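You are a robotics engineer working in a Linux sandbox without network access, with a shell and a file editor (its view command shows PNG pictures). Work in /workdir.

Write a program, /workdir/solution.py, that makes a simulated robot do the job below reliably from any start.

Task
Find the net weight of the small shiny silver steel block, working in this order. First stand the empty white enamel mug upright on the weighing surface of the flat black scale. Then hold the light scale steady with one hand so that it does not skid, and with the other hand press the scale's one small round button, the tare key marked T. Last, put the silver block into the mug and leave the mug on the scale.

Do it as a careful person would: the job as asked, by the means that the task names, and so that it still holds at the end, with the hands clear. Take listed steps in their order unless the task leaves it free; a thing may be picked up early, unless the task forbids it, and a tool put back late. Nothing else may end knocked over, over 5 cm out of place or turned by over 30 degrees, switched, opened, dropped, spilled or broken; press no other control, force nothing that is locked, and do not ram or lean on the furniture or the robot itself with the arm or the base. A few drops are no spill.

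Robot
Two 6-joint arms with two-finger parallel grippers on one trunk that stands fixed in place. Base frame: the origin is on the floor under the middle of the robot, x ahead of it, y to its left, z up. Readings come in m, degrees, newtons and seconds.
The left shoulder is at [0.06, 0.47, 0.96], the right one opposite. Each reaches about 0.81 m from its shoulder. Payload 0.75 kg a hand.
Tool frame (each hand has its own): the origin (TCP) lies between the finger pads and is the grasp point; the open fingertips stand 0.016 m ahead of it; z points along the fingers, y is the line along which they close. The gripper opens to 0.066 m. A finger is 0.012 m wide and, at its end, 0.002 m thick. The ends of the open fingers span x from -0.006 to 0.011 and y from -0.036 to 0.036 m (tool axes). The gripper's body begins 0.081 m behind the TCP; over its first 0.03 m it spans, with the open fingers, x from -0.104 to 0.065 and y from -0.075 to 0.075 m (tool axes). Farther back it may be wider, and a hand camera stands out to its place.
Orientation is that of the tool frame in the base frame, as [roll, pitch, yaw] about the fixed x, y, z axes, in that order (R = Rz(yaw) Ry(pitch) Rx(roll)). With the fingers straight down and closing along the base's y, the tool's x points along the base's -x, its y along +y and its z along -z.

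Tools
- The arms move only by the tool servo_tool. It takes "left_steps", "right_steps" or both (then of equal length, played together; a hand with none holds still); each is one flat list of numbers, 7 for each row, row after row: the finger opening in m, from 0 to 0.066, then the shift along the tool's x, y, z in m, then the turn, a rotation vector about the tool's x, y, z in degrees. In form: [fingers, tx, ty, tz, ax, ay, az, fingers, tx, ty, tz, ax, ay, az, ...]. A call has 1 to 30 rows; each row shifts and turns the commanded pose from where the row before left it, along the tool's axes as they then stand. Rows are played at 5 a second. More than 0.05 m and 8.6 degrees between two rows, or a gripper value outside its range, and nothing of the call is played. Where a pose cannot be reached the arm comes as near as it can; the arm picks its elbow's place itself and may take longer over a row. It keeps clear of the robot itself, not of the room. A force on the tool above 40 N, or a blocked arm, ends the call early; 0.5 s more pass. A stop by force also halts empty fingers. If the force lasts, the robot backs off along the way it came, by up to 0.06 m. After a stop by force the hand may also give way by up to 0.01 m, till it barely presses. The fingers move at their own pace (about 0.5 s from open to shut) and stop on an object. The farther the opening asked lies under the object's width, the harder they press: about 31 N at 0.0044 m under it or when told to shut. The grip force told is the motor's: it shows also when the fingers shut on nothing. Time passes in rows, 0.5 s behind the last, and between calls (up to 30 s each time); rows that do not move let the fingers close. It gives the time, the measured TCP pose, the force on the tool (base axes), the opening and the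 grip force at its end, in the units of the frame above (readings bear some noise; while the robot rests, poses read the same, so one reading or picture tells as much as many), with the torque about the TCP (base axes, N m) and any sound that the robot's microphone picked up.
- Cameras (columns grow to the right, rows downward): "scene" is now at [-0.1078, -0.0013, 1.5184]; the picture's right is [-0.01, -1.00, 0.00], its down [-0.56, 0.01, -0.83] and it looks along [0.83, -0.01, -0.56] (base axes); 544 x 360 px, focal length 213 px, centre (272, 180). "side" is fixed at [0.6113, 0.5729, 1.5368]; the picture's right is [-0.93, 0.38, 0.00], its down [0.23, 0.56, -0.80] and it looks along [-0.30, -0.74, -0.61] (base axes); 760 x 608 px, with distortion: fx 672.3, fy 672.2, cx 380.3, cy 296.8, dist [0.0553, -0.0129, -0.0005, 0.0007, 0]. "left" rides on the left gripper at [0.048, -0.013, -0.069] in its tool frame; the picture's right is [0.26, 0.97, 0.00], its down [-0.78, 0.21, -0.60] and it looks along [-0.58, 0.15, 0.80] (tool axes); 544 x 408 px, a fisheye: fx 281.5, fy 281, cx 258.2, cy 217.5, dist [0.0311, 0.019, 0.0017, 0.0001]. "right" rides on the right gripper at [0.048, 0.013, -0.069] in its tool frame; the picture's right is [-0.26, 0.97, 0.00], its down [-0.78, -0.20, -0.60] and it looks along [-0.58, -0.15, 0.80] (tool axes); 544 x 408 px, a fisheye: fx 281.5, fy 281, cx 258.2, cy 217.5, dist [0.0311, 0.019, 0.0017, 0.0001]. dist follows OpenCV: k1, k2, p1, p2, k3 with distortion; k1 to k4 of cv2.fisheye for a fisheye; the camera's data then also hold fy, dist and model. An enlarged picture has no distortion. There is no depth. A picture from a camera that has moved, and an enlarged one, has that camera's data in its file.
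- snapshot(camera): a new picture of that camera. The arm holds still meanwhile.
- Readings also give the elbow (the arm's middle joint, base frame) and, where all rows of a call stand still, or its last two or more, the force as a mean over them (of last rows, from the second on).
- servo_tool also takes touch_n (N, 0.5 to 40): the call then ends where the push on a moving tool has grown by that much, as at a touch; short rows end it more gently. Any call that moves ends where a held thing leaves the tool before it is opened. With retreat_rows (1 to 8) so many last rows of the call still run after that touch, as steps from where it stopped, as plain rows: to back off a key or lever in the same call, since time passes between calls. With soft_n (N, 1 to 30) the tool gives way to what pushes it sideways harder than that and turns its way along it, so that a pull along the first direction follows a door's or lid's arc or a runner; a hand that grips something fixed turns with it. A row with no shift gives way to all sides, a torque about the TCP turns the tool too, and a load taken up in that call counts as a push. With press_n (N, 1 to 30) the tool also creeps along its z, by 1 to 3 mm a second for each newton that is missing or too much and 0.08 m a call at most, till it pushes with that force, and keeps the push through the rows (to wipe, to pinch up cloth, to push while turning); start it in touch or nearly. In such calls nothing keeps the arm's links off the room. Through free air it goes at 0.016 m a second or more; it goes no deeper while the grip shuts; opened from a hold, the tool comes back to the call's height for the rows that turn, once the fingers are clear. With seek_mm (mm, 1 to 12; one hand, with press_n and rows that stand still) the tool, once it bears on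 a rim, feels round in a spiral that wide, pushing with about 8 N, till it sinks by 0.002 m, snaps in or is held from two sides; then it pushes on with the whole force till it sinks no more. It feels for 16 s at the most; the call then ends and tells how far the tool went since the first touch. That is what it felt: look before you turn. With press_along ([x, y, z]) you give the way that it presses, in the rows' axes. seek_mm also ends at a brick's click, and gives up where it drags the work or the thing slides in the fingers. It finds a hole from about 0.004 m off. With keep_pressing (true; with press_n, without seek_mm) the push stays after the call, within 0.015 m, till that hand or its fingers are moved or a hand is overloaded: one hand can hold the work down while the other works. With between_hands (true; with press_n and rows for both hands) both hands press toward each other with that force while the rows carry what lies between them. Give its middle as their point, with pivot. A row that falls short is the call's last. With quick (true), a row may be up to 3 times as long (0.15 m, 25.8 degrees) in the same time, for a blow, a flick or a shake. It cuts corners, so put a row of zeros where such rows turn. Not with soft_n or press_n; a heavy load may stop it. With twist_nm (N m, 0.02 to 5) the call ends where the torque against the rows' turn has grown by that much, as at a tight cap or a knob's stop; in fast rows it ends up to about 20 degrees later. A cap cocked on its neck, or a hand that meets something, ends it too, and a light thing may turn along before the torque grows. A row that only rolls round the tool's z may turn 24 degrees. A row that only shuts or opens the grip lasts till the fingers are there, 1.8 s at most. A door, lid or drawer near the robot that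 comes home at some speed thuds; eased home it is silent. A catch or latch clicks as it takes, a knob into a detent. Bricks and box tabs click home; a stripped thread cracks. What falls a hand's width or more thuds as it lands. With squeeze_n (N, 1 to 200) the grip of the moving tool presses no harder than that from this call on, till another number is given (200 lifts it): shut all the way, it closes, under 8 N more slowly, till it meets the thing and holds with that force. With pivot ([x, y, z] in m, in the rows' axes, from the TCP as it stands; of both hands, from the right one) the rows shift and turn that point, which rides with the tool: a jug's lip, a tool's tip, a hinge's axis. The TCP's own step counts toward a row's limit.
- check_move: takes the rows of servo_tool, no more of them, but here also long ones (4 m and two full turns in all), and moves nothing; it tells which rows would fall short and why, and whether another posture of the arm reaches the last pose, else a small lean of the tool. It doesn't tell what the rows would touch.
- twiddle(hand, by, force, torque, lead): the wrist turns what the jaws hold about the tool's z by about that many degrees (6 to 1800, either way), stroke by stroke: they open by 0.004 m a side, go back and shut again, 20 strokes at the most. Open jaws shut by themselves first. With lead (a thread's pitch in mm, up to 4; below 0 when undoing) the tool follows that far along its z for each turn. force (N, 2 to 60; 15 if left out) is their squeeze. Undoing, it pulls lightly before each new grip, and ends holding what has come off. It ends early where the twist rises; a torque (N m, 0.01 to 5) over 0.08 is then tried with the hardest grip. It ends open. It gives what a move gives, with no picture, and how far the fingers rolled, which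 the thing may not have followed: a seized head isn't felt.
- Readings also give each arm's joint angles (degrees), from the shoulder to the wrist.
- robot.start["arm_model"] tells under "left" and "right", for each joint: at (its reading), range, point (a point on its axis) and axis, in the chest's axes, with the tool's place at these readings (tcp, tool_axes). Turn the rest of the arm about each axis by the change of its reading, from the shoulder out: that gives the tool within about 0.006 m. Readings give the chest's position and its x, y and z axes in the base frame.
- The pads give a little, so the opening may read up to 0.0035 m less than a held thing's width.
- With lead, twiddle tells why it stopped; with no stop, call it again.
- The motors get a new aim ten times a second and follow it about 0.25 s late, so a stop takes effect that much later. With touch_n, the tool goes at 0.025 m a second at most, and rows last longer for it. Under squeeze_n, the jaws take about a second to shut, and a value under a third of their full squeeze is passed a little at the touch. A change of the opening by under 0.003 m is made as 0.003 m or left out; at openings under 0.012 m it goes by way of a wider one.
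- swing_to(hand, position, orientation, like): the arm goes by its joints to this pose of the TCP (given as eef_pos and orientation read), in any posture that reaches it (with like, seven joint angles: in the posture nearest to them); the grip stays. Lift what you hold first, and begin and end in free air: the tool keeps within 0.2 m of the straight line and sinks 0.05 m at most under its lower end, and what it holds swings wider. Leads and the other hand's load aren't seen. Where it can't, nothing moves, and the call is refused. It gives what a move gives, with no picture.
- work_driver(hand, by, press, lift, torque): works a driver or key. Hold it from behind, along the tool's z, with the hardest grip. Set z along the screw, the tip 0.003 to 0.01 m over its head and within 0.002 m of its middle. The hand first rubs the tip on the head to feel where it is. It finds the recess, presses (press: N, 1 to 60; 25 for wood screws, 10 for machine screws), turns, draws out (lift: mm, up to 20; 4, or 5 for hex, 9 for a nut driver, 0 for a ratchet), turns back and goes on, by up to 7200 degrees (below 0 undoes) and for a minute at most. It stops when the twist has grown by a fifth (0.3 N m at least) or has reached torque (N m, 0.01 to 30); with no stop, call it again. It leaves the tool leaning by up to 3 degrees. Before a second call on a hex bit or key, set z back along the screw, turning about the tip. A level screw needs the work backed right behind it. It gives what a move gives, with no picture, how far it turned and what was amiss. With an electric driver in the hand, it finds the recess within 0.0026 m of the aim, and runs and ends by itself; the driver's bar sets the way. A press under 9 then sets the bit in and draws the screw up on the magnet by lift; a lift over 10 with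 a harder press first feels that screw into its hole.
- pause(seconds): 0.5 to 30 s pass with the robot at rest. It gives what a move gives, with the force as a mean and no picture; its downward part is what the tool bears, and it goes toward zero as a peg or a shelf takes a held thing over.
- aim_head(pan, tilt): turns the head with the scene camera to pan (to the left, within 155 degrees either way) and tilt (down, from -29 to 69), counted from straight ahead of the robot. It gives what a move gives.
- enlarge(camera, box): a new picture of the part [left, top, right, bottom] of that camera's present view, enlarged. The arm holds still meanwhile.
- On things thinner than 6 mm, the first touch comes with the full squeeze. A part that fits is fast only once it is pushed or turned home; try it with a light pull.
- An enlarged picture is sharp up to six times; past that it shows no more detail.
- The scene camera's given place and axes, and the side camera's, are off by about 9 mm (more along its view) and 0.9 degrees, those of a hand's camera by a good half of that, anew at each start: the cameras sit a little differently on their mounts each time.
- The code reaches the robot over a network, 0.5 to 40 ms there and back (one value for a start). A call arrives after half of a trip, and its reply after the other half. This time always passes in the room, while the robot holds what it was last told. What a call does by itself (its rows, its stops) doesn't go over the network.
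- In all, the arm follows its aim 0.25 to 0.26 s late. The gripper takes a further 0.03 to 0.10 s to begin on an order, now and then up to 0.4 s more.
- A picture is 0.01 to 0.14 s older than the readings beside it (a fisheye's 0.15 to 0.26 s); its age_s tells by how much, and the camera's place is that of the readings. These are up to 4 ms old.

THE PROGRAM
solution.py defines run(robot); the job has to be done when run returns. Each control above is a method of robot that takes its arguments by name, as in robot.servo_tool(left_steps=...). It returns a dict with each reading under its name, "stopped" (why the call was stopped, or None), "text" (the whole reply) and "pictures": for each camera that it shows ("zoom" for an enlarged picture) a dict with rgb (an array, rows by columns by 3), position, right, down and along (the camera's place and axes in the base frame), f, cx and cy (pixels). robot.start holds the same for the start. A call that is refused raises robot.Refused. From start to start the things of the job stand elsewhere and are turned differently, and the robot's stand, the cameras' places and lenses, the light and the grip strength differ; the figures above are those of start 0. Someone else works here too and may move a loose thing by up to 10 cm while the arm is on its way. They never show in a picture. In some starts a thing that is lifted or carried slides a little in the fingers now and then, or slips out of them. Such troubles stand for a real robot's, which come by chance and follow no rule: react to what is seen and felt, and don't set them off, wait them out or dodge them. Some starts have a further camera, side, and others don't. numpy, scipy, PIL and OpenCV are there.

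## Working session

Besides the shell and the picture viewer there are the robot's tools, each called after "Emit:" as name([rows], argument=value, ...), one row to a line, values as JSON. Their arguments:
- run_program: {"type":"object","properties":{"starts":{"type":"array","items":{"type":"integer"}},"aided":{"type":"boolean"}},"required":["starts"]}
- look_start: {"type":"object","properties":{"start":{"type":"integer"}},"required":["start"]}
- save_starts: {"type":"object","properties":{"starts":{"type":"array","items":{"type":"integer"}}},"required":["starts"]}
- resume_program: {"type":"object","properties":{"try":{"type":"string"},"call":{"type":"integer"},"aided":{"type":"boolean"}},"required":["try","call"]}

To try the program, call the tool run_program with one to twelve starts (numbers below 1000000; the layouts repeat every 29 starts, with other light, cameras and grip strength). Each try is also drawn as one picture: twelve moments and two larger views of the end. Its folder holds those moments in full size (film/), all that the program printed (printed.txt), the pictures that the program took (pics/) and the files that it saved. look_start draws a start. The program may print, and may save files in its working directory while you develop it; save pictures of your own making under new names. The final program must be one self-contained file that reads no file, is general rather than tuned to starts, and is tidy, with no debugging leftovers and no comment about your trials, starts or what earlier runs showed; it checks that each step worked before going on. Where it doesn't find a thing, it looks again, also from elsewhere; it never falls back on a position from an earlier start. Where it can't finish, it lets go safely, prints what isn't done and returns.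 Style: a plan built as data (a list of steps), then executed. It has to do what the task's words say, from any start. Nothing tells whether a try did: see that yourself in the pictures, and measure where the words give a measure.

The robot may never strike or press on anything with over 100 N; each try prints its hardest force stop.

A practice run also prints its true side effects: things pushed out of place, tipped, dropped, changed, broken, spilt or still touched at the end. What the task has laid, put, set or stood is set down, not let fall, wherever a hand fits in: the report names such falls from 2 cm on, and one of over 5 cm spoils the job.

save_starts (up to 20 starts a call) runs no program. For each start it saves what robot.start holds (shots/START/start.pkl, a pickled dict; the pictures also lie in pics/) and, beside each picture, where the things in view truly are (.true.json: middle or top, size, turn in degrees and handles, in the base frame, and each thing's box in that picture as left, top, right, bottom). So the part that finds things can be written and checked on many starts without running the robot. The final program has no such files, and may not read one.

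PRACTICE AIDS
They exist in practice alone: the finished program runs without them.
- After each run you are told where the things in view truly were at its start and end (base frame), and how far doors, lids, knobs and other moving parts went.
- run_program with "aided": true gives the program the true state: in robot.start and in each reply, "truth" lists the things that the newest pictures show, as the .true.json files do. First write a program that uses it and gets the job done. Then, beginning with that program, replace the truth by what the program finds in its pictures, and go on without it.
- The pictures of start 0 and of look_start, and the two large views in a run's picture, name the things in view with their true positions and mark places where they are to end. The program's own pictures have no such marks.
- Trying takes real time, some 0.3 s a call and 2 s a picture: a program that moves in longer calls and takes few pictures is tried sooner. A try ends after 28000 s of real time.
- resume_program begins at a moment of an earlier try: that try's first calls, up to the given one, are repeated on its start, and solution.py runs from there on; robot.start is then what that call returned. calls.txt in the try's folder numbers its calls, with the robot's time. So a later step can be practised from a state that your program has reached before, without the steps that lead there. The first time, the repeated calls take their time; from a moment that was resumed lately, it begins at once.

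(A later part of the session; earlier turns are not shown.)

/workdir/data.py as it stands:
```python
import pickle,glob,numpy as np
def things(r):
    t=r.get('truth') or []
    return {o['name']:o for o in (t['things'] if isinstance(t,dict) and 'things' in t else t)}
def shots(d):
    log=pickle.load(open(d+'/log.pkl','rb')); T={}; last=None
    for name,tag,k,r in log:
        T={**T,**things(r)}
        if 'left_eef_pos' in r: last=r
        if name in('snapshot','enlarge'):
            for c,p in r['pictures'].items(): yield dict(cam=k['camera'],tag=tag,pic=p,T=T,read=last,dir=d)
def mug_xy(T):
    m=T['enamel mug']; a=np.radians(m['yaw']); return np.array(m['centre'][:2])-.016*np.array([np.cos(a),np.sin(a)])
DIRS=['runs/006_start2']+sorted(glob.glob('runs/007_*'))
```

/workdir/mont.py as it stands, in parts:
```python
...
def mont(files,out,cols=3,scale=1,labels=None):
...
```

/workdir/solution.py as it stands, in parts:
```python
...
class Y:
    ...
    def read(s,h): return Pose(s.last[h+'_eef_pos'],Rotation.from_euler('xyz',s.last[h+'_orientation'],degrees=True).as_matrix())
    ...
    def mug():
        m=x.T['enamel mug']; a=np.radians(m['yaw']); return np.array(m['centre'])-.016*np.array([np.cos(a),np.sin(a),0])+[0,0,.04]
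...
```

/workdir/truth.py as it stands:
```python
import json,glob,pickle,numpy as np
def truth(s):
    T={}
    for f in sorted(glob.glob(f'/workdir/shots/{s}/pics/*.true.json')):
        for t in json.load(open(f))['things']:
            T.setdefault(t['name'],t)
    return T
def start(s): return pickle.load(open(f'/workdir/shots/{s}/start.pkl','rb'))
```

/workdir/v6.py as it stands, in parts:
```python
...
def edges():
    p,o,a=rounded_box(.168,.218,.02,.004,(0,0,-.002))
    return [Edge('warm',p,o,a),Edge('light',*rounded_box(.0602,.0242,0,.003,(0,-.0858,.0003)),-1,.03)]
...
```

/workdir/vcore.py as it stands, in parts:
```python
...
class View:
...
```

View /tmp/b.png

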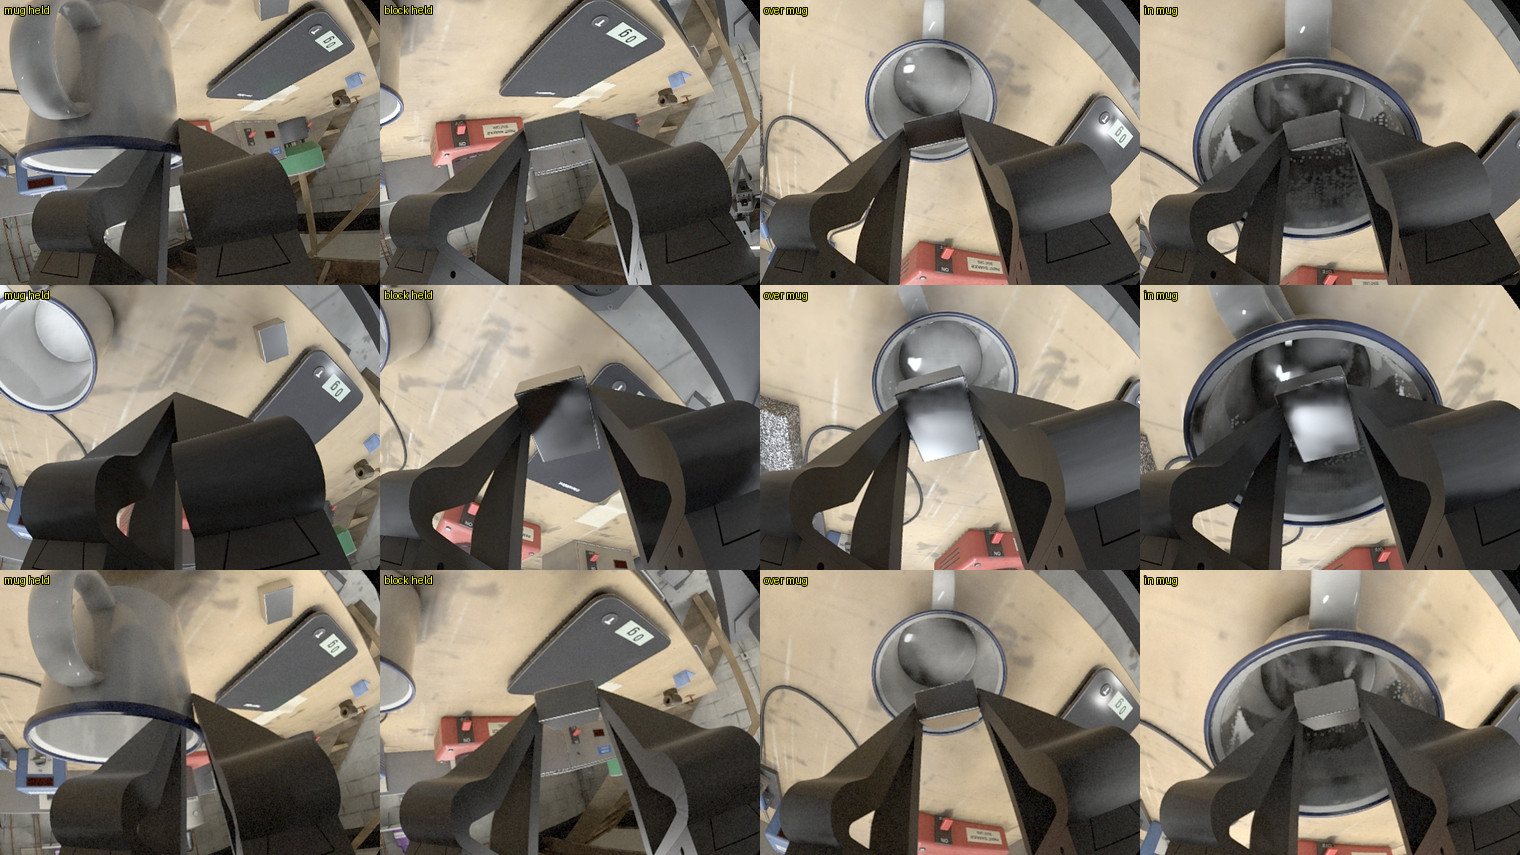

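```bash
cd /workdir
cat > /tmp/w.py <<'E'
import sys; sys.path.insert(0,'/workdir')
from vcore import *; from data import *; from mont import mont
ims=[];k=0
for d in DIRS[1:9]:
    for s in shots(d):
        if s['tag']=='wide':
            v=View(s['pic']); w=v.maps['warm']; med=np.median(w[120:280,100:440])
            ims+=[s['pic']['rgb'],np.dstack([np.clip(w/med*170,0,255).astype('uint8')]*3)]; print(round(med,2),end=' ')
mont(ims,'/tmp/a.png',4,.8)
E
python3 /tmp/w.py; python3 - <<'E'
import sys; sys.path.insert(0,'/workdir')
from truth import *
T={}
for s in range(29): 
    t=truth(s)
    for n in ('dial gauge stand','paint shaker','paint shaker switch','paint shaker cradle','powder coated bracket'):
        if n in t and n not in T: T[n]=1; print(s,t[n])
E
```

```text
0.36 0.38 0.32 0.35 0.33 0.35 0.32 0.4 0 {'name': 'powder coated bracket', 'centre': [0.39, 0.5, 0.917], 'size': [0.08, 0.04, 0.035], 'yaw': 100.0, 'tilt': 0, 'foot_top_z': [0.9, 0.935], 'box': [421, 193, 467, 227]}
1 {'name': 'dial gauge stand', 'centre': [0.563, -0.29, 0.995], 'size': [0.1, 0.125, 0.19], 'yaw': -90.0, 'tilt': 0, 'foot_top_z': [0.9, 1.09], 'box': [-84, 149, -8, 209]}
8 {'name': 'paint shaker switch', 'centre': [0.654, 0.06, 0.929], 'handles': [[0.647, 0.06, 0.926]], 'moves': 'turns', 'axis': [0.0, 1.0, 0.0], 'pivot': [0.666, 0.06, 0.935], 'now': -0.0, 'shut_open': [0.0, 50.0], 'box': [125, 266, 137, 282]}
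```

View /tmp/a.png

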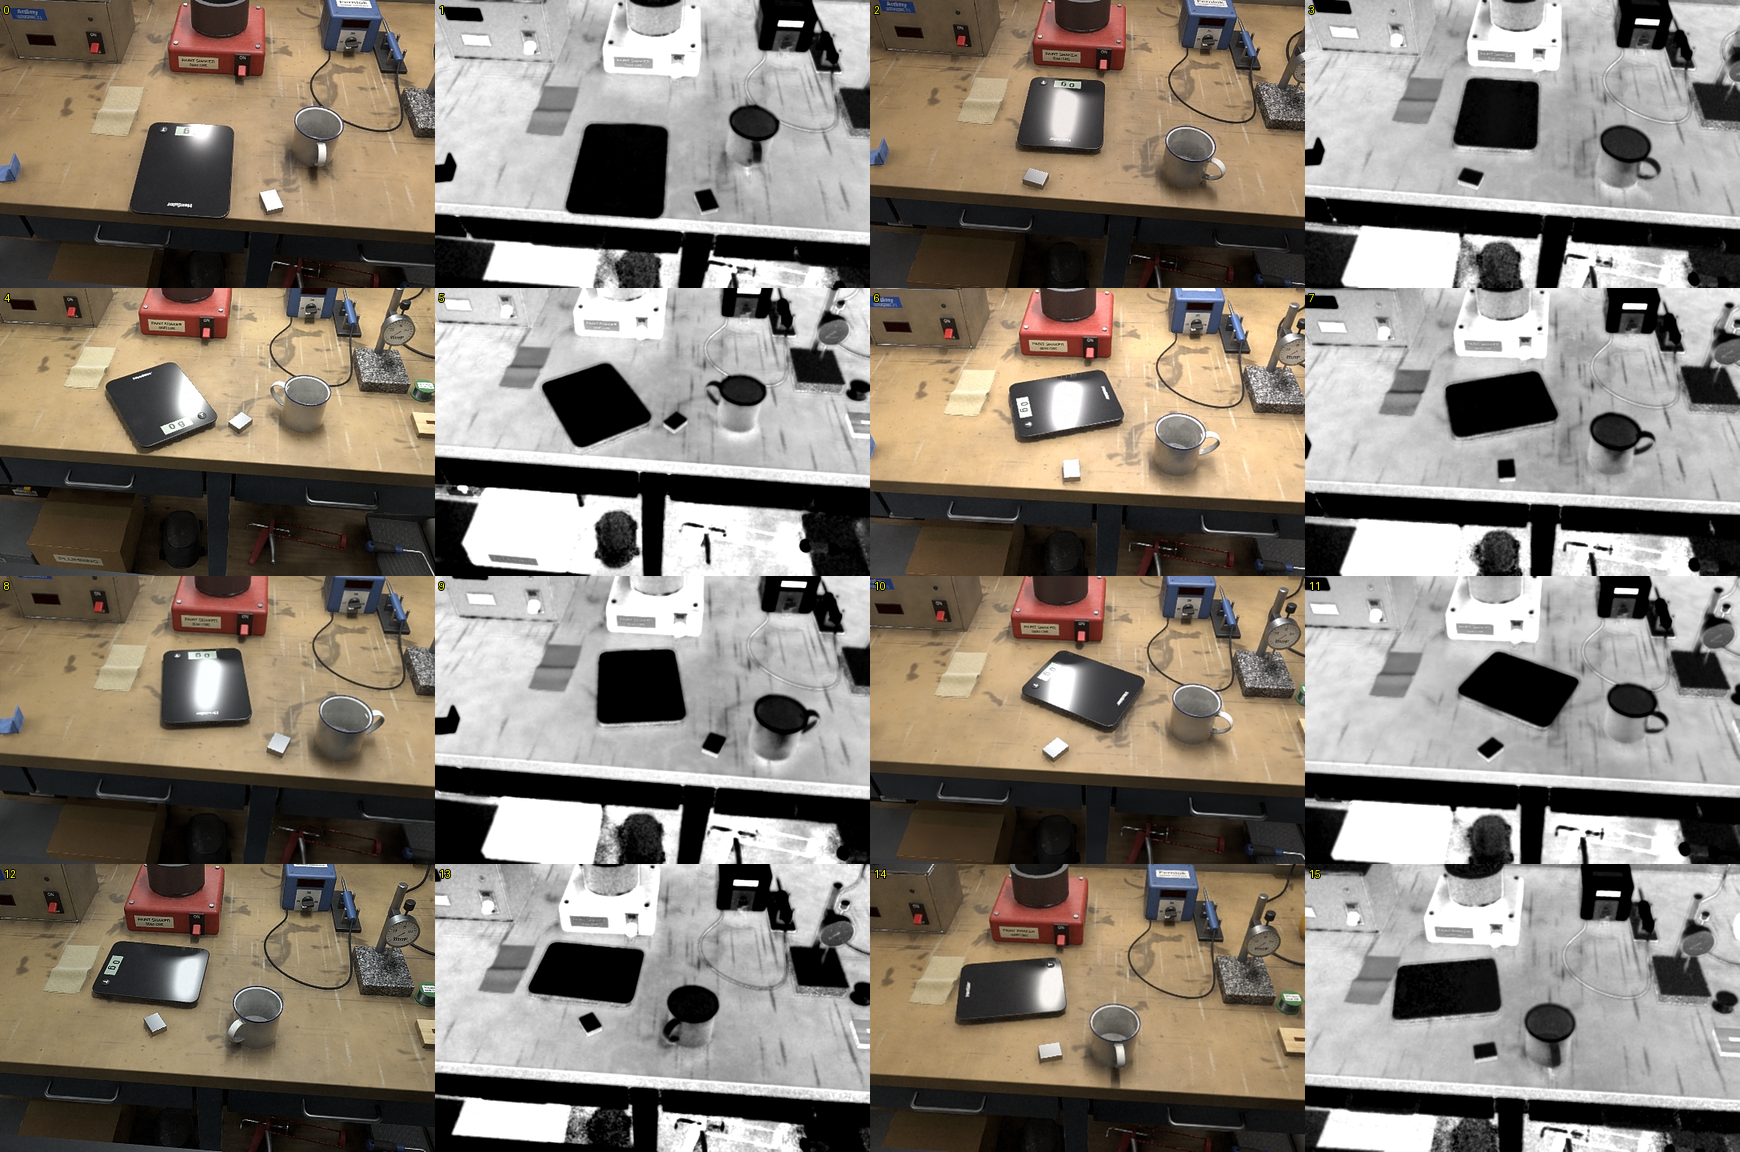

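```bash
mkdir -p /workdir/src && cd /workdir
cat > src/p1_vision.py <<'E'
"""Weighs a steel block in a mug: mug onto the scale, hold the scale and tare it, block into the mug.

The head camera finds the things roughly; the hand that is about to touch one measures it again with
its own camera. Hand poses are chosen by search against a model of the arms and of the bench.
Lengths are in metres and angles in radians, in the base frame unless said otherwise.
"""
from collections import Counter, namedtuple
from functools import lru_cache
from itertools import product

import cv2
import numpy as np
from scipy.ndimage import distance_transform_edt, gaussian_filter1d, map_coordinates
from scipy.spatial import cKDTree
from scipy.spatial.transform import Rotation

UP = np.array([0.0, 0.0, 1.0])
DEG = np.pi / 180
BENCH_Z = 0.90
WORK_MIDDLE = np.array([0.48, 0.05, BENCH_Z])
WORK_SPAN = (0.26, 0.42)

# A thing's own frame lies in the middle of its top; the mug's x points along its handle.
SCALE_SIZE = np.array([0.17, 0.22, 0.018])
SCALE_PAN = np.array([0.0, 0.018, 0.0])
SCALE_KEY = np.array([0.055, -0.086, 0.003])
SCALE_DISPLAY = np.array([0.0, -0.086, 0.0003])
MUG_OUTER, MUG_INNER, MUG_HEIGHT, MUG_DEPTH = 0.043, 0.039, 0.08, 0.0765
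BLOCK_SIZES = ((0.04, 0.03, 0.015), (0.04, 0.015, 0.03), (0.03, 0.015, 0.04))


class Setback(Exception):
    """A step did not go as intended and has to be tried anew."""


# ---------------------------------------------------------------------------------------- geometry

def turn(vector):
    return cv2.Rodrigues(np.array(vector, float))[0]


def turn_of(matrix):
    return Rotation.from_matrix(matrix).as_rotvec()


def unit(v):
    return v / (np.linalg.norm(v, axis=-1, keepdims=True) + 1e-12)


def ray(angle):
    return np.array([np.cos(angle), np.sin(angle), 0.0])


def bearing(v):
    return np.arctan2(v[1], v[0])


def apart(a, b):
    """The distance between two points as seen from above."""
    return np.hypot(*(a - b)[:2])


class Pose:
    """A place and three axes."""

    def __init__(self, p=(0, 0, 0), R=np.eye(3)):
        self.p, self.R = np.array(p, float), np.array(R, float)

    def __call__(self, points):
        return np.asarray(points) @ self.R.T + self.p

    def __mul__(self, other):
        return Pose(self(other.p), self.R @ other.R)

    def inverse(self):
        return Pose(-self.R.T @ self.p, self.R.T)

    def shifted(self, by):
        return Pose(self.p + by, self.R)

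    def nudged(self, x):
        return Pose(self.p + x[:3], turn(x[3:]) @ self.R)

    @property
    def yaw(self):
        return bearing(self.R[:, 0])


def level(p, yaw):
    return Pose(p, turn(UP * yaw))


def anchored(R, anchor, target):
    """The pose with axes R whose own point anchor lies at target."""
    return Pose(target - R @ anchor, R)


def lattice(*axes):
    return np.stack(np.meshgrid(*axes, indexing="ij"), axis=-1)


def box_points(low, high, counts=(2, 2, 2)):
    return lattice(*map(np.linspace, low, high, counts)).reshape(-1, 3)


def box_distance(local, middle, half):
    q = np.abs(local - middle) - half
    return np.linalg.norm(np.maximum(q, 0), axis=-1) + np.minimum(q.max(axis=-1), 0)


# ------------------------------------------------------------------------------------------ vision

# An outline of a model: a step (sign 1: higher outside, -1: higher inside) or a ridge (sign 0) of at
# least the given contrast in one of a view's maps.
Edge = namedtuple("Edge", "channel sign contrast points outward along")
Kind = namedtuple("Kind", "name size edges yaws step")
Fit = namedtuple("Fit", "pose share count covariance")


def rounded_box(length, width, radius, step, middle=(0, 0, 0)):
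    """Points on a level rounded rectangle, with their outward and running directions."""
    points, outward = [], []
    corners = np.array([[1, 1, 0], [-1, 1, 0], [-1, -1, 0], [1, -1, 0]]) * [length / 2 - radius, width / 2 - radius, 0]
    for i, corner in enumerate(corners):
        side = corners[(i + 1) % 4] - corner
        on_arc, on_side = int(radius * np.pi / 2 / step), int(np.linalg.norm(side) / step)
        places = [(i + (k + 0.5) / on_arc, 0) for k in range(on_arc)]
        places += [(i + 1, (k + 1) / (on_side + 1)) for k in range(on_side)]
        for quarters, part in places:
            outward.append(ray(quarters * np.pi / 2))
            points.append(corner + part * side + radius * outward[-1])
    return np.array(points) + middle, np.array(outward), np.cross(UP, outward)


def block_kind(size, channel, sign):
    outline = Edge(channel, sign, 0.03, *rounded_box(size[0] - 0.0006, size[1] - 0.0006, 0, 0.003))
    return Kind("block", np.array(size), [outline], np.arange(0, 180, 10) * DEG, 0.0015)


SCALE = Kind("scale", SCALE_SIZE,
             [Edge("warm", 1, 0.03, *rounded_box(0.168, 0.218, 0.02, 0.004, (0, 0, -0.002))),
              Edge("light", -1, 0.03, *rounded_box(0.0602, 0.0242, 0, 0.003, SCALE_DISPLAY))],
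             np.arange(0, 180, 4) * DEG, 0.004)
MUG = Kind("mug", np.array([2 * MUG_OUTER, 2 * MUG_OUTER, MUG_HEIGHT]),
           [Edge("blue", 0, 0.02, *rounded_box(0.083, 0.083, 0.0415, 0.003, (0, 0, -0.0015)))], [0.0], 0.002)
BLOCKS_ON_BENCH = [block_kind(size, "warm", 1) for size in BLOCK_SIZES]
BLOCKS_ON_SCALE = [block_kind(size, "light", -1) for size in BLOCK_SIZES]


class View:
    """A picture as maps that bring out the things: tops that mirror the ceiling are less warm than wood."""

    def __init__(self, picture, camera):
        self.lens, self.camera = picture, camera
        rgb = cv2.GaussianBlur(picture["rgb"].astype(np.float32), (0, 0), 0.8) + 8
        red, green, blue = np.moveaxis(rgb, -1, 0)
        self.maps = {"warm": np.log(red / blue), "blue": np.log(2 * blue / (red + green)),
                     "light": rgb.mean(axis=2) / 255, "clear": np.ones_like(red)}

    def project(self, points):
        x, y, z = np.moveaxis((np.asarray(points) - self.camera.p) @ self.camera.R, -1, 0)
        lens = self.lens
        if lens.get("model") == "fisheye":
            r = np.hypot(x, y) + 1e-12
            angle = np.arctan2(r, z)
            gain = angle * np.polyval([*lens["dist"][3::-1], 1.0], angle ** 2) / r
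        else:
            gain = 1 / np.maximum(z, 1e-3)
        return np.stack([lens["cx"] + lens["f"] * x * gain, lens["cy"] + lens.get("fy", lens["f"]) * y * gain], axis=-1)

    def sample(self, channel, pixels):
        """A map's values at a two-dimensional array of pixels; NaN where the view is hidden."""
        u, v = np.moveaxis(np.clip(pixels - 0.5, -1e4, 1e4).astype(np.float32), -1, 0)
        values, clear = (cv2.remap(self.maps[name], u, v, cv2.INTER_LINEAR) for name in (channel, "clear"))
        return np.where(clear > 0.99, values, np.nan)

    def at(self, channel, points):
        return self.sample(channel, self.project(points))

    def hide(self, points):
        """Leaves out the part of the picture that the hull of these points covers."""
        hull = cv2.convexHull(np.clip(self.project(points), -1e4, 1e4).astype(np.int32))
        cv2.fillConvexPoly(self.maps["clear"], hull, 0)
        cv2.polylines(self.maps["clear"], [hull], True, 0, 5)


def agreement(edge, inner, on, outer):
    """How well samples across an edge agree with it, from 0 to 1; hidden ones count a little."""
    contrast = edge.sign * (outer - inner) if edge.sign else on - np.maximum(inner, outer)
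    return np.nan_to_num(np.clip(contrast / (4 * edge.contrast), 0, 1), nan=0.25)


def likely_poses(view, kind, middle, span, count=3):
    """The level poses around middle at which the kind's outline matches the picture best."""
    edge, step = kind.edges[0], kind.step
    pad = int(np.linalg.norm(edge.points, axis=1).max() / step) + 4
    rows, columns = (int(s / step) for s in span)
    ground = middle + step * lattice(np.arange(-rows - pad, rows + pad + 1),
                                     np.arange(-columns - pad, columns + pad + 1), [0])[:, :, 0]
    plan = view.at(edge.channel, ground + UP * edge.points[0, 2])

    def window(offset):
        i, j = np.round(offset[:2] / step).astype(int) + pad
        return plan[i:i + 2 * rows + 1, j:j + 2 * columns + 1]

    every = slice(None, None, len(edge.points) // 50 + 1)
    scores = np.array([
        sum(agreement(edge, *(window(point + k * step * out) for k in (-2, 0, 2)))
            for point, out in zip(edge.points[every] @ R.T, edge.outward[every] @ R.T))
        for R in (turn(UP * yaw) for yaw in kind.yaws)])
    for _ in range(count):
        k, i, j = np.unravel_index(scores.argmax(), scores.shape)
        yield level(ground[i + pad, j + pad], kind.yaws[k])
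        scores[:, max(i - 6, 0):i + 7, max(j - 6, 0):j + 7] = 0


def trace(view, edge, pose, reach):
    """Seeks the edge up to reach pixels to either side of where the pose puts it."""
    pixels = view.project(pose(edge.points))
    run = unit(view.project(pose(edge.points + 1e-4 * edge.along)) - pixels)
    normal = run[:, ::-1] * [1, -1]
    out = view.project(pose(edge.points + 1e-4 * edge.outward)) - pixels
    normal *= np.sign((out * normal).sum(axis=1))[:, None]
    steps = np.arange(-reach - 3, reach + 3.1, 0.5)
    across = pixels[:, None] + steps[:, None] * normal[:, None]
    profile = np.mean([view.sample(edge.channel, across + k * run[:, None]) for k in (-1.5, 0, 1.5)], axis=0)
    if edge.sign:
        response = 2 * edge.sign * gaussian_filter1d(profile, 1.5, axis=1, order=1, truncate=3)
    else:
        response = gaussian_filter1d(profile, 3, axis=1, truncate=2) - gaussian_filter1d(profile, 8, axis=1, truncate=1.5)
    visible = np.isfinite(response[:, len(steps) // 2])
    response = np.nan_to_num(response)
    rated = response * (np.abs(steps) <= reach) / (1 + (steps / reach) ** 2)
    best = np.clip(rated.argmax(axis=1), 1, len(steps) - 2)
    a, b, c = (response[np.arange(len(pixels)), best + k] for k in (-1, 0, 1))
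    offset = steps[best] + 0.25 * np.clip((c - a) / np.maximum(2 * b - a - c, 1e-9), -1, 1)
    return pixels + offset[:, None] * normal, normal, visible & (b > edge.contrast), visible


def fit(view, edges, pose, spread, reaches=(12, 8, 5, 3, 3)):
    """Moves a model onto its edges in the picture; spread tells how unsure its six freedoms are."""
    x, spread = np.zeros(6), np.array(spread, float)
    points = np.vstack([edge.points for edge in edges])
    for reach in reaches:
        target, normal, found, visible = map(np.concatenate, zip(*(trace(view, e, pose.nudged(x), reach) for e in edges)))

        def miss(x):
            return ((view.project(pose.nudged(x)(points)) - target) * normal).sum(axis=1)

        for _ in range(4):
            r = miss(x)
            J = np.column_stack([(miss(x + 1e-5 * d) - r) / 1e-5 for d in np.eye(6)])
            weight = found / (1 + (r / (0.3 * reach)) ** 2) ** 2
            H = J.T @ (J * weight[:, None]) + np.diag(spread ** -2)
            x -= np.linalg.solve(H, J.T @ (weight * r) + x / spread ** 2)
    count = (found & (np.abs(miss(x)) < 1.5)).sum()
    return Fit(pose.nudged(x), count / max(visible.sum(), 1), count, np.linalg.inv(H))


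def display_end(view, pose):
    """The scale's pose, turned end for end if its bright display lies at the other end."""
    def evidence(candidate):
        edge = SCALE.edges[1]
        face = np.nan_to_num(view.at("light", candidate(edge.points - 0.003 * edge.outward)[None]), nan=0.3)
        return trace(view, edge, candidate, 4)[2].mean() + np.percentile(face, 30)

    return max((pose, pose * level((0, 0, 0), np.pi)), key=evidence)


def locate(view, kind, middle, span, rise=0.001, tilt=0.002):
    """The best fit of a kind whose top lies near middle, or None; rise and tilt are their uncertainties."""
    spread = [0.02, 0.02, rise, tilt, tilt, 0.1]
    fits = []
    for pose in likely_poses(view, kind, middle, span):
        pixels = np.linalg.norm(np.ptp(view.project(pose([[0, 0, 0], [0, 0, 2 * kind.step], [2 * kind.step, 0, 0]])), axis=0))
        reaches = np.geomspace(np.clip(pixels, 4, 24), 3, 5).round()
        if kind is SCALE:
            pose = display_end(view, fit(view, kind.edges[:1], pose, spread, reaches).pose)
            reaches = (5, 3, 3)
        found = fit(view, kind.edges, pose, spread, reaches)
        if found.share > 0.6 and found.count > 0.3 * len(kind.edges[0].points):
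            fits.append(found)
    return max(fits, key=lambda f: f.share * f.count, default=None)


def handle_bearing(view, rim):
    """The direction in which the handle, less warm than what lies behind it, leaves the mug."""
    bearings = np.arange(0, 360, 4) * DEG
    arch = np.array([[0.052, 0, -0.012], [0.058, 0, -0.012], [0.064, 0, -0.015], [0.069, 0, -0.021], [0.072, 0, -0.028]])
    middle, left, right = (view.at("warm", [level(rim, b)(arch + [0, y, 0]) for b in bearings]) for y in (0, 0.014, -0.014))
    contrast = np.nan_to_num(np.clip((left + right) / 2 - middle, -0.05, 0.2)).mean(axis=1)
    return bearings[gaussian_filter1d(contrast, 1, mode="wrap").argmax()]


def finger_edge(opening):
    """The silhouette of both fingers' ends for the hand's own camera, in the tool frame."""
    lines = []
    for s in (1, -1):
        front, back = [0.0085, s * (opening / 2 + 0.0014), 0.016], [-0.0014, s * opening / 2, 0.016]
        for start, along, outward, lengths in (
                (front, [0.198, s * 0.445, -1], [0, s, 0.4], np.linspace(0.002, 0.04, 20)),
                (back, [-0.379, s * 0.108, -1], [-1, -s, 0.3], np.linspace(0.002, 0.04, 20)),
                (back, [1, 0, 0], [0, 0, 1], np.linspace(0.002, 0.008, 5))):
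            lines += [(start + d * np.array(along), outward, along) for d in lengths]
    return Edge("light", 1, 0.04, *np.swapaxes(lines, 0, 1))


def fit_mount(picture, mount, opening):
    """The camera's true place in the tool frame, from where it sees the fingers."""
    view, edge = View(picture, mount), finger_edge(opening)
    shifts = lattice(*[np.arange(-0.018, 0.0181, 0.0015)] * 3).reshape(-1, 1, 3)
    inner, outer = (view.at("light", (edge.points + k * edge.outward)[::2] + shifts) for k in (-0.001, 0.001))
    best = shifts[agreement(edge, inner, None, outer).sum(axis=1).argmax(), 0]
    found = fit(view, [edge], Pose(best), [0.003] * 3 + [0.006] * 3, (8, 6, 4, 3))
    return found._replace(pose=found.pose.inverse() * mount)
E
cat > t1.py <<'E'
exec(open('src/p1_vision.py').read())
from data import *; from mont import mont; import time
np.set_printoptions(precision=1,suppress=True,linewidth=170)
def cam(p): return Pose(p['position'],np.column_stack([p['right'],p['down'],p['along']]))
def ang(a,m=360): return (a+m/2)%m-m/2
for d in DIRS:
    for s in shots(d):
        if s['tag']!='wide': continue
        v=View(s['pic'],cam(s['pic'])); T=s['T']; out=[d[-3:]]; t0=time.time()
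        for kind,n in((SCALE,'parts scale'),(MUG,'enamel mug'),(BLOCKS_ON_BENCH[0],'steel spacer block')):
            f=locate(v,kind,WORK_MIDDLE+UP*kind.size[2],WORK_SPAN)
            if f is None: out+=[kind.name,'NONE']; continue
            c=mug_xy(T) if kind is MUG else np.array(T[n]['centre'][:2]); yaw=handle_bearing(v,f.pose.p) if kind is MUG else f.pose.yaw
            out+=[kind.name,(f.pose.p[:2]-c)*1000,'%.1f'%ang(yaw/DEG-T[n]['yaw'],180 if kind.name=='block' else 360),'%.2f'%f.share,f.count]
        print(*out,'%.1fs'%(time.time()-t0))
E
python3 t1.py
```

```text
rt2 scale [15.8  2.3] 0.5 1.00 236 mug [16.6  0.3] 0.0 1.00 84 block [14.7  1.6] -1.1 1.00 44 0.8s
100 scale [ 4.3 -4.7] 0.7 0.83 197 mug [ 3.4 -5.6] 2.0 1.00 84 block [ 2.1 -6. ] 1.1 1.00 44 0.8s
101 scale [-13.5  15.5] -0.4 0.70 165 mug [-16.8  15. ] 3.0 1.00 84 block [-12.6  11.2] -0.3 1.00 44 0.8s
102 scale [  3.9 -13.8] -0.6 0.98 231 mug [ 2.2 -9.9] -4.0 0.99 83 block [  0.5 -12.1] 0.7 1.00 44 0.8s
103 scale [-20.8  -6.7] 0.9 0.74 175 mug [-16.4  -3.9] 8.0 0.99 83 block [-19.8  -7.1] -0.8 1.00 44 0.8s
104 scale NONE mug [  6.1 -12.2] 7.0 0.83 70 block [-109.1   21.6] -67.9 0.64 28 0.8s
105 scale [-3.4 17.3] 0.2 0.91 214 mug [-2.3 16.1] 4.0 1.00 84 block [-7.4 13.2] -0.3 1.00 44 0.8s
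106 scale [14.5 -0.3] -0.0 1.00 236 mug [11.9  0.8] -2.0 1.00 84 block [11.2 -2. ] -0.9 1.00 44 0.8s
107 scale NONE mug [-12.5   8.4] 2.0 1.00 84 block [-12.1   3.4] -1.9 1.00 44 0.8s
108 scale [3.4 1. ] 0.3 0.97 230 mug [0.9 2.3] 2.0 1.00 84 block [ 0.2 -2.5] -2.4 1.00 44 0.8s
109 scale [11.7 15. ] 0.9 0.83 195 mug [23.2  7.6] 2.0 1.00 84 block [16.8 11.3] -0.5 0.93 41 0.8s
110 scale [ -7.4 -10.8] -0.9 0.97 230 mug [-16.5 -11.2] 2.0 1.00 84 block [-17.3  -6.3] -4.5 0.73 32 0.8s
111 scale [12.2 -8.1] -0.8 0.67 157 mug [ 18.  -17.6] 7.0 1.00 84 block [13.1 -6.7] -2.1 0.80 35 0.8s
```

```bash
cd /workdir && cat > t1.py <<'E'
exec(open('src/p1_vision.py').read())
from data import *; from mont import mont; import time
np.set_printoptions(precision=1,suppress=True,linewidth=170)
def cam(p): return Pose(p['position'],np.column_stack([p['right'],p['down'],p['along']]))
def ang(a,m=360): return (a+m/2)%m-m/2
ims=[]
for d in DIRS:
    for s in shots(d):
        if s['tag']!='wide': continue
        v=View(s['pic'],cam(s['pic'])); T=s['T']; out=[d[-3:]]; t0=time.time(); im=cv2.resize(s['pic']['rgb'],None,fx=2,fy=2,interpolation=cv2.INTER_CUBIC)
        for kind,n in((SCALE,'parts scale'),(MUG,'enamel mug'),(BLOCKS_ON_BENCH[0],'steel spacer block')):
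            f=locate(v,kind,WORK_MIDDLE+UP*kind.size[2],WORK_SPAN,*((.015,.01) if kind is SCALE else (.002,.002)))
            if f is None: out+=[kind.name,'NONE']; continue
            for u in v.project(f.pose(np.vstack([e.points for e in kind.edges]))): cv2.circle(im,tuple(int(a) for a in u*2),1,(0,255,0),-1)
            c=np.r_[mug_xy(T) if kind is MUG else np.array(T[n]['centre'][:2]),.9+kind.size[2]]; yaw=handle_bearing(v,f.pose.p) if kind is MUG else f.pose.yaw
            out+=[kind.name,(f.pose.p-c)*1000,'%.1f'%ang(yaw/DEG-T[n]['yaw'],180 if kind.name=='block' else 360),'%.2f'%f.share]
            if kind is SCALE: out+=[f.pose.R[:2,2]/DEG]; v.camera=level(c,f.pose.yaw)*f.pose.inverse()*v.camera
        print(*out,'%.1fs'%(time.time()-t0))
        if d[-3:] in('104','110','111','107'): ims.append(im[150:600,150:950])
mont(ims,'/tmp/a.png',2)
E
python3 t1.py
```

```text
rt2 scale [14.9  2.2  4.4] 0.6 1.00 [-0.6 -0.2] mug [-0.1 -1.1  0.5] 0.0 1.00 block [-1.8 -0.5  0.8] -1.2 1.00 0.8s
100 scale [ 9.2 -4.1 -8.3] 0.4 0.89 [-1.6  0.5] mug [ 1.2 -3.4 -0.5] 2.0 1.00 block [-1.3 -2.3  0.7] 0.4 1.00 0.7s
101 scale [  4.9  16.7 -20.4] 0.3 0.99 [-0.3 -1.4] mug [ 4.7 -7.7  0.4] 3.0 1.00 block [-1.6 -1.   0.6] -2.0 1.00 0.7s
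102 scale [  5.3 -13.4  -3.1] -0.7 0.98 [0.  1.1] mug [-5.7  2.7 -0.3] -8.0 0.98 block [-5.   1.   0.5] 0.8 1.00 0.7s
103 scale [ -8.2  -3.  -15.9] 0.5 1.00 [0.3 0.7] mug [ 2.6 -4.3  0.9] 8.0 0.99 block [-1.4 -3.   0.6] 0.6 0.89 0.7s
104 scale [-8.3 -4.2 17.3] -0.6 0.95 [-0.7 -0.1] mug [ 0.9 -2.6  0.4] 3.0 0.99 block [-2.5 -0.2  0.5] -0.5 0.89 0.7s
105 scale [  4.1  17.5 -11.8] 0.6 0.93 [ 0.1 -0.2] mug [ 6.  -4.6  0.7] 4.0 1.00 block [-0.8 -4.1  0.3] 1.1 0.82 0.7s
106 scale [18.3  0.4 -5.6] 0.1 1.00 [-0.6  0.1] mug [ 0.4 -0.1  0.4] -2.0 1.00 block [-1.7 -0.9  0.6] -1.1 1.00 0.7s
107 scale [  6.3   9.6 -27. ] 0.8 0.76 [0.6 0.5] mug [ 2.1 -2.4 -0.1] 2.0 1.00 block [ 1.9 -1.6  0.5] -2.3 0.77 0.7s
108 scale [ 14.5   2.3 -14.3] 0.1 1.00 [-0.9  0.3] mug [ 0.9 -4.5  0.4] 2.0 1.00 block [-2.5 -1.6  0.7] -0.6 1.00 0.7s
109 scale [ 8.7 14.  11.8] 0.7 1.00 [-1.3  0.8] mug [ 0.2 -3.3 -0.4] 2.0 1.00 block [-1.1 -2.2  0.8] -0.1 1.00 0.7s
110 scale [ -3.8 -10.4  -9.1] -0.7 0.97 [ 0.1 -0.2] mug [-3.3 -5.2  0.4] 2.0 0.99 block [419.4  83.8   0.1] 22.1 0.70 0.7s
111 scale [  2.6 -10.2  13.2] -1.1 0.88 [-1.1  0.2] mug [ 1.2 -4.2  0.3] 3.0 1.00 block [1.1 2.  0.5] -1.2 0.80 0.8s
```

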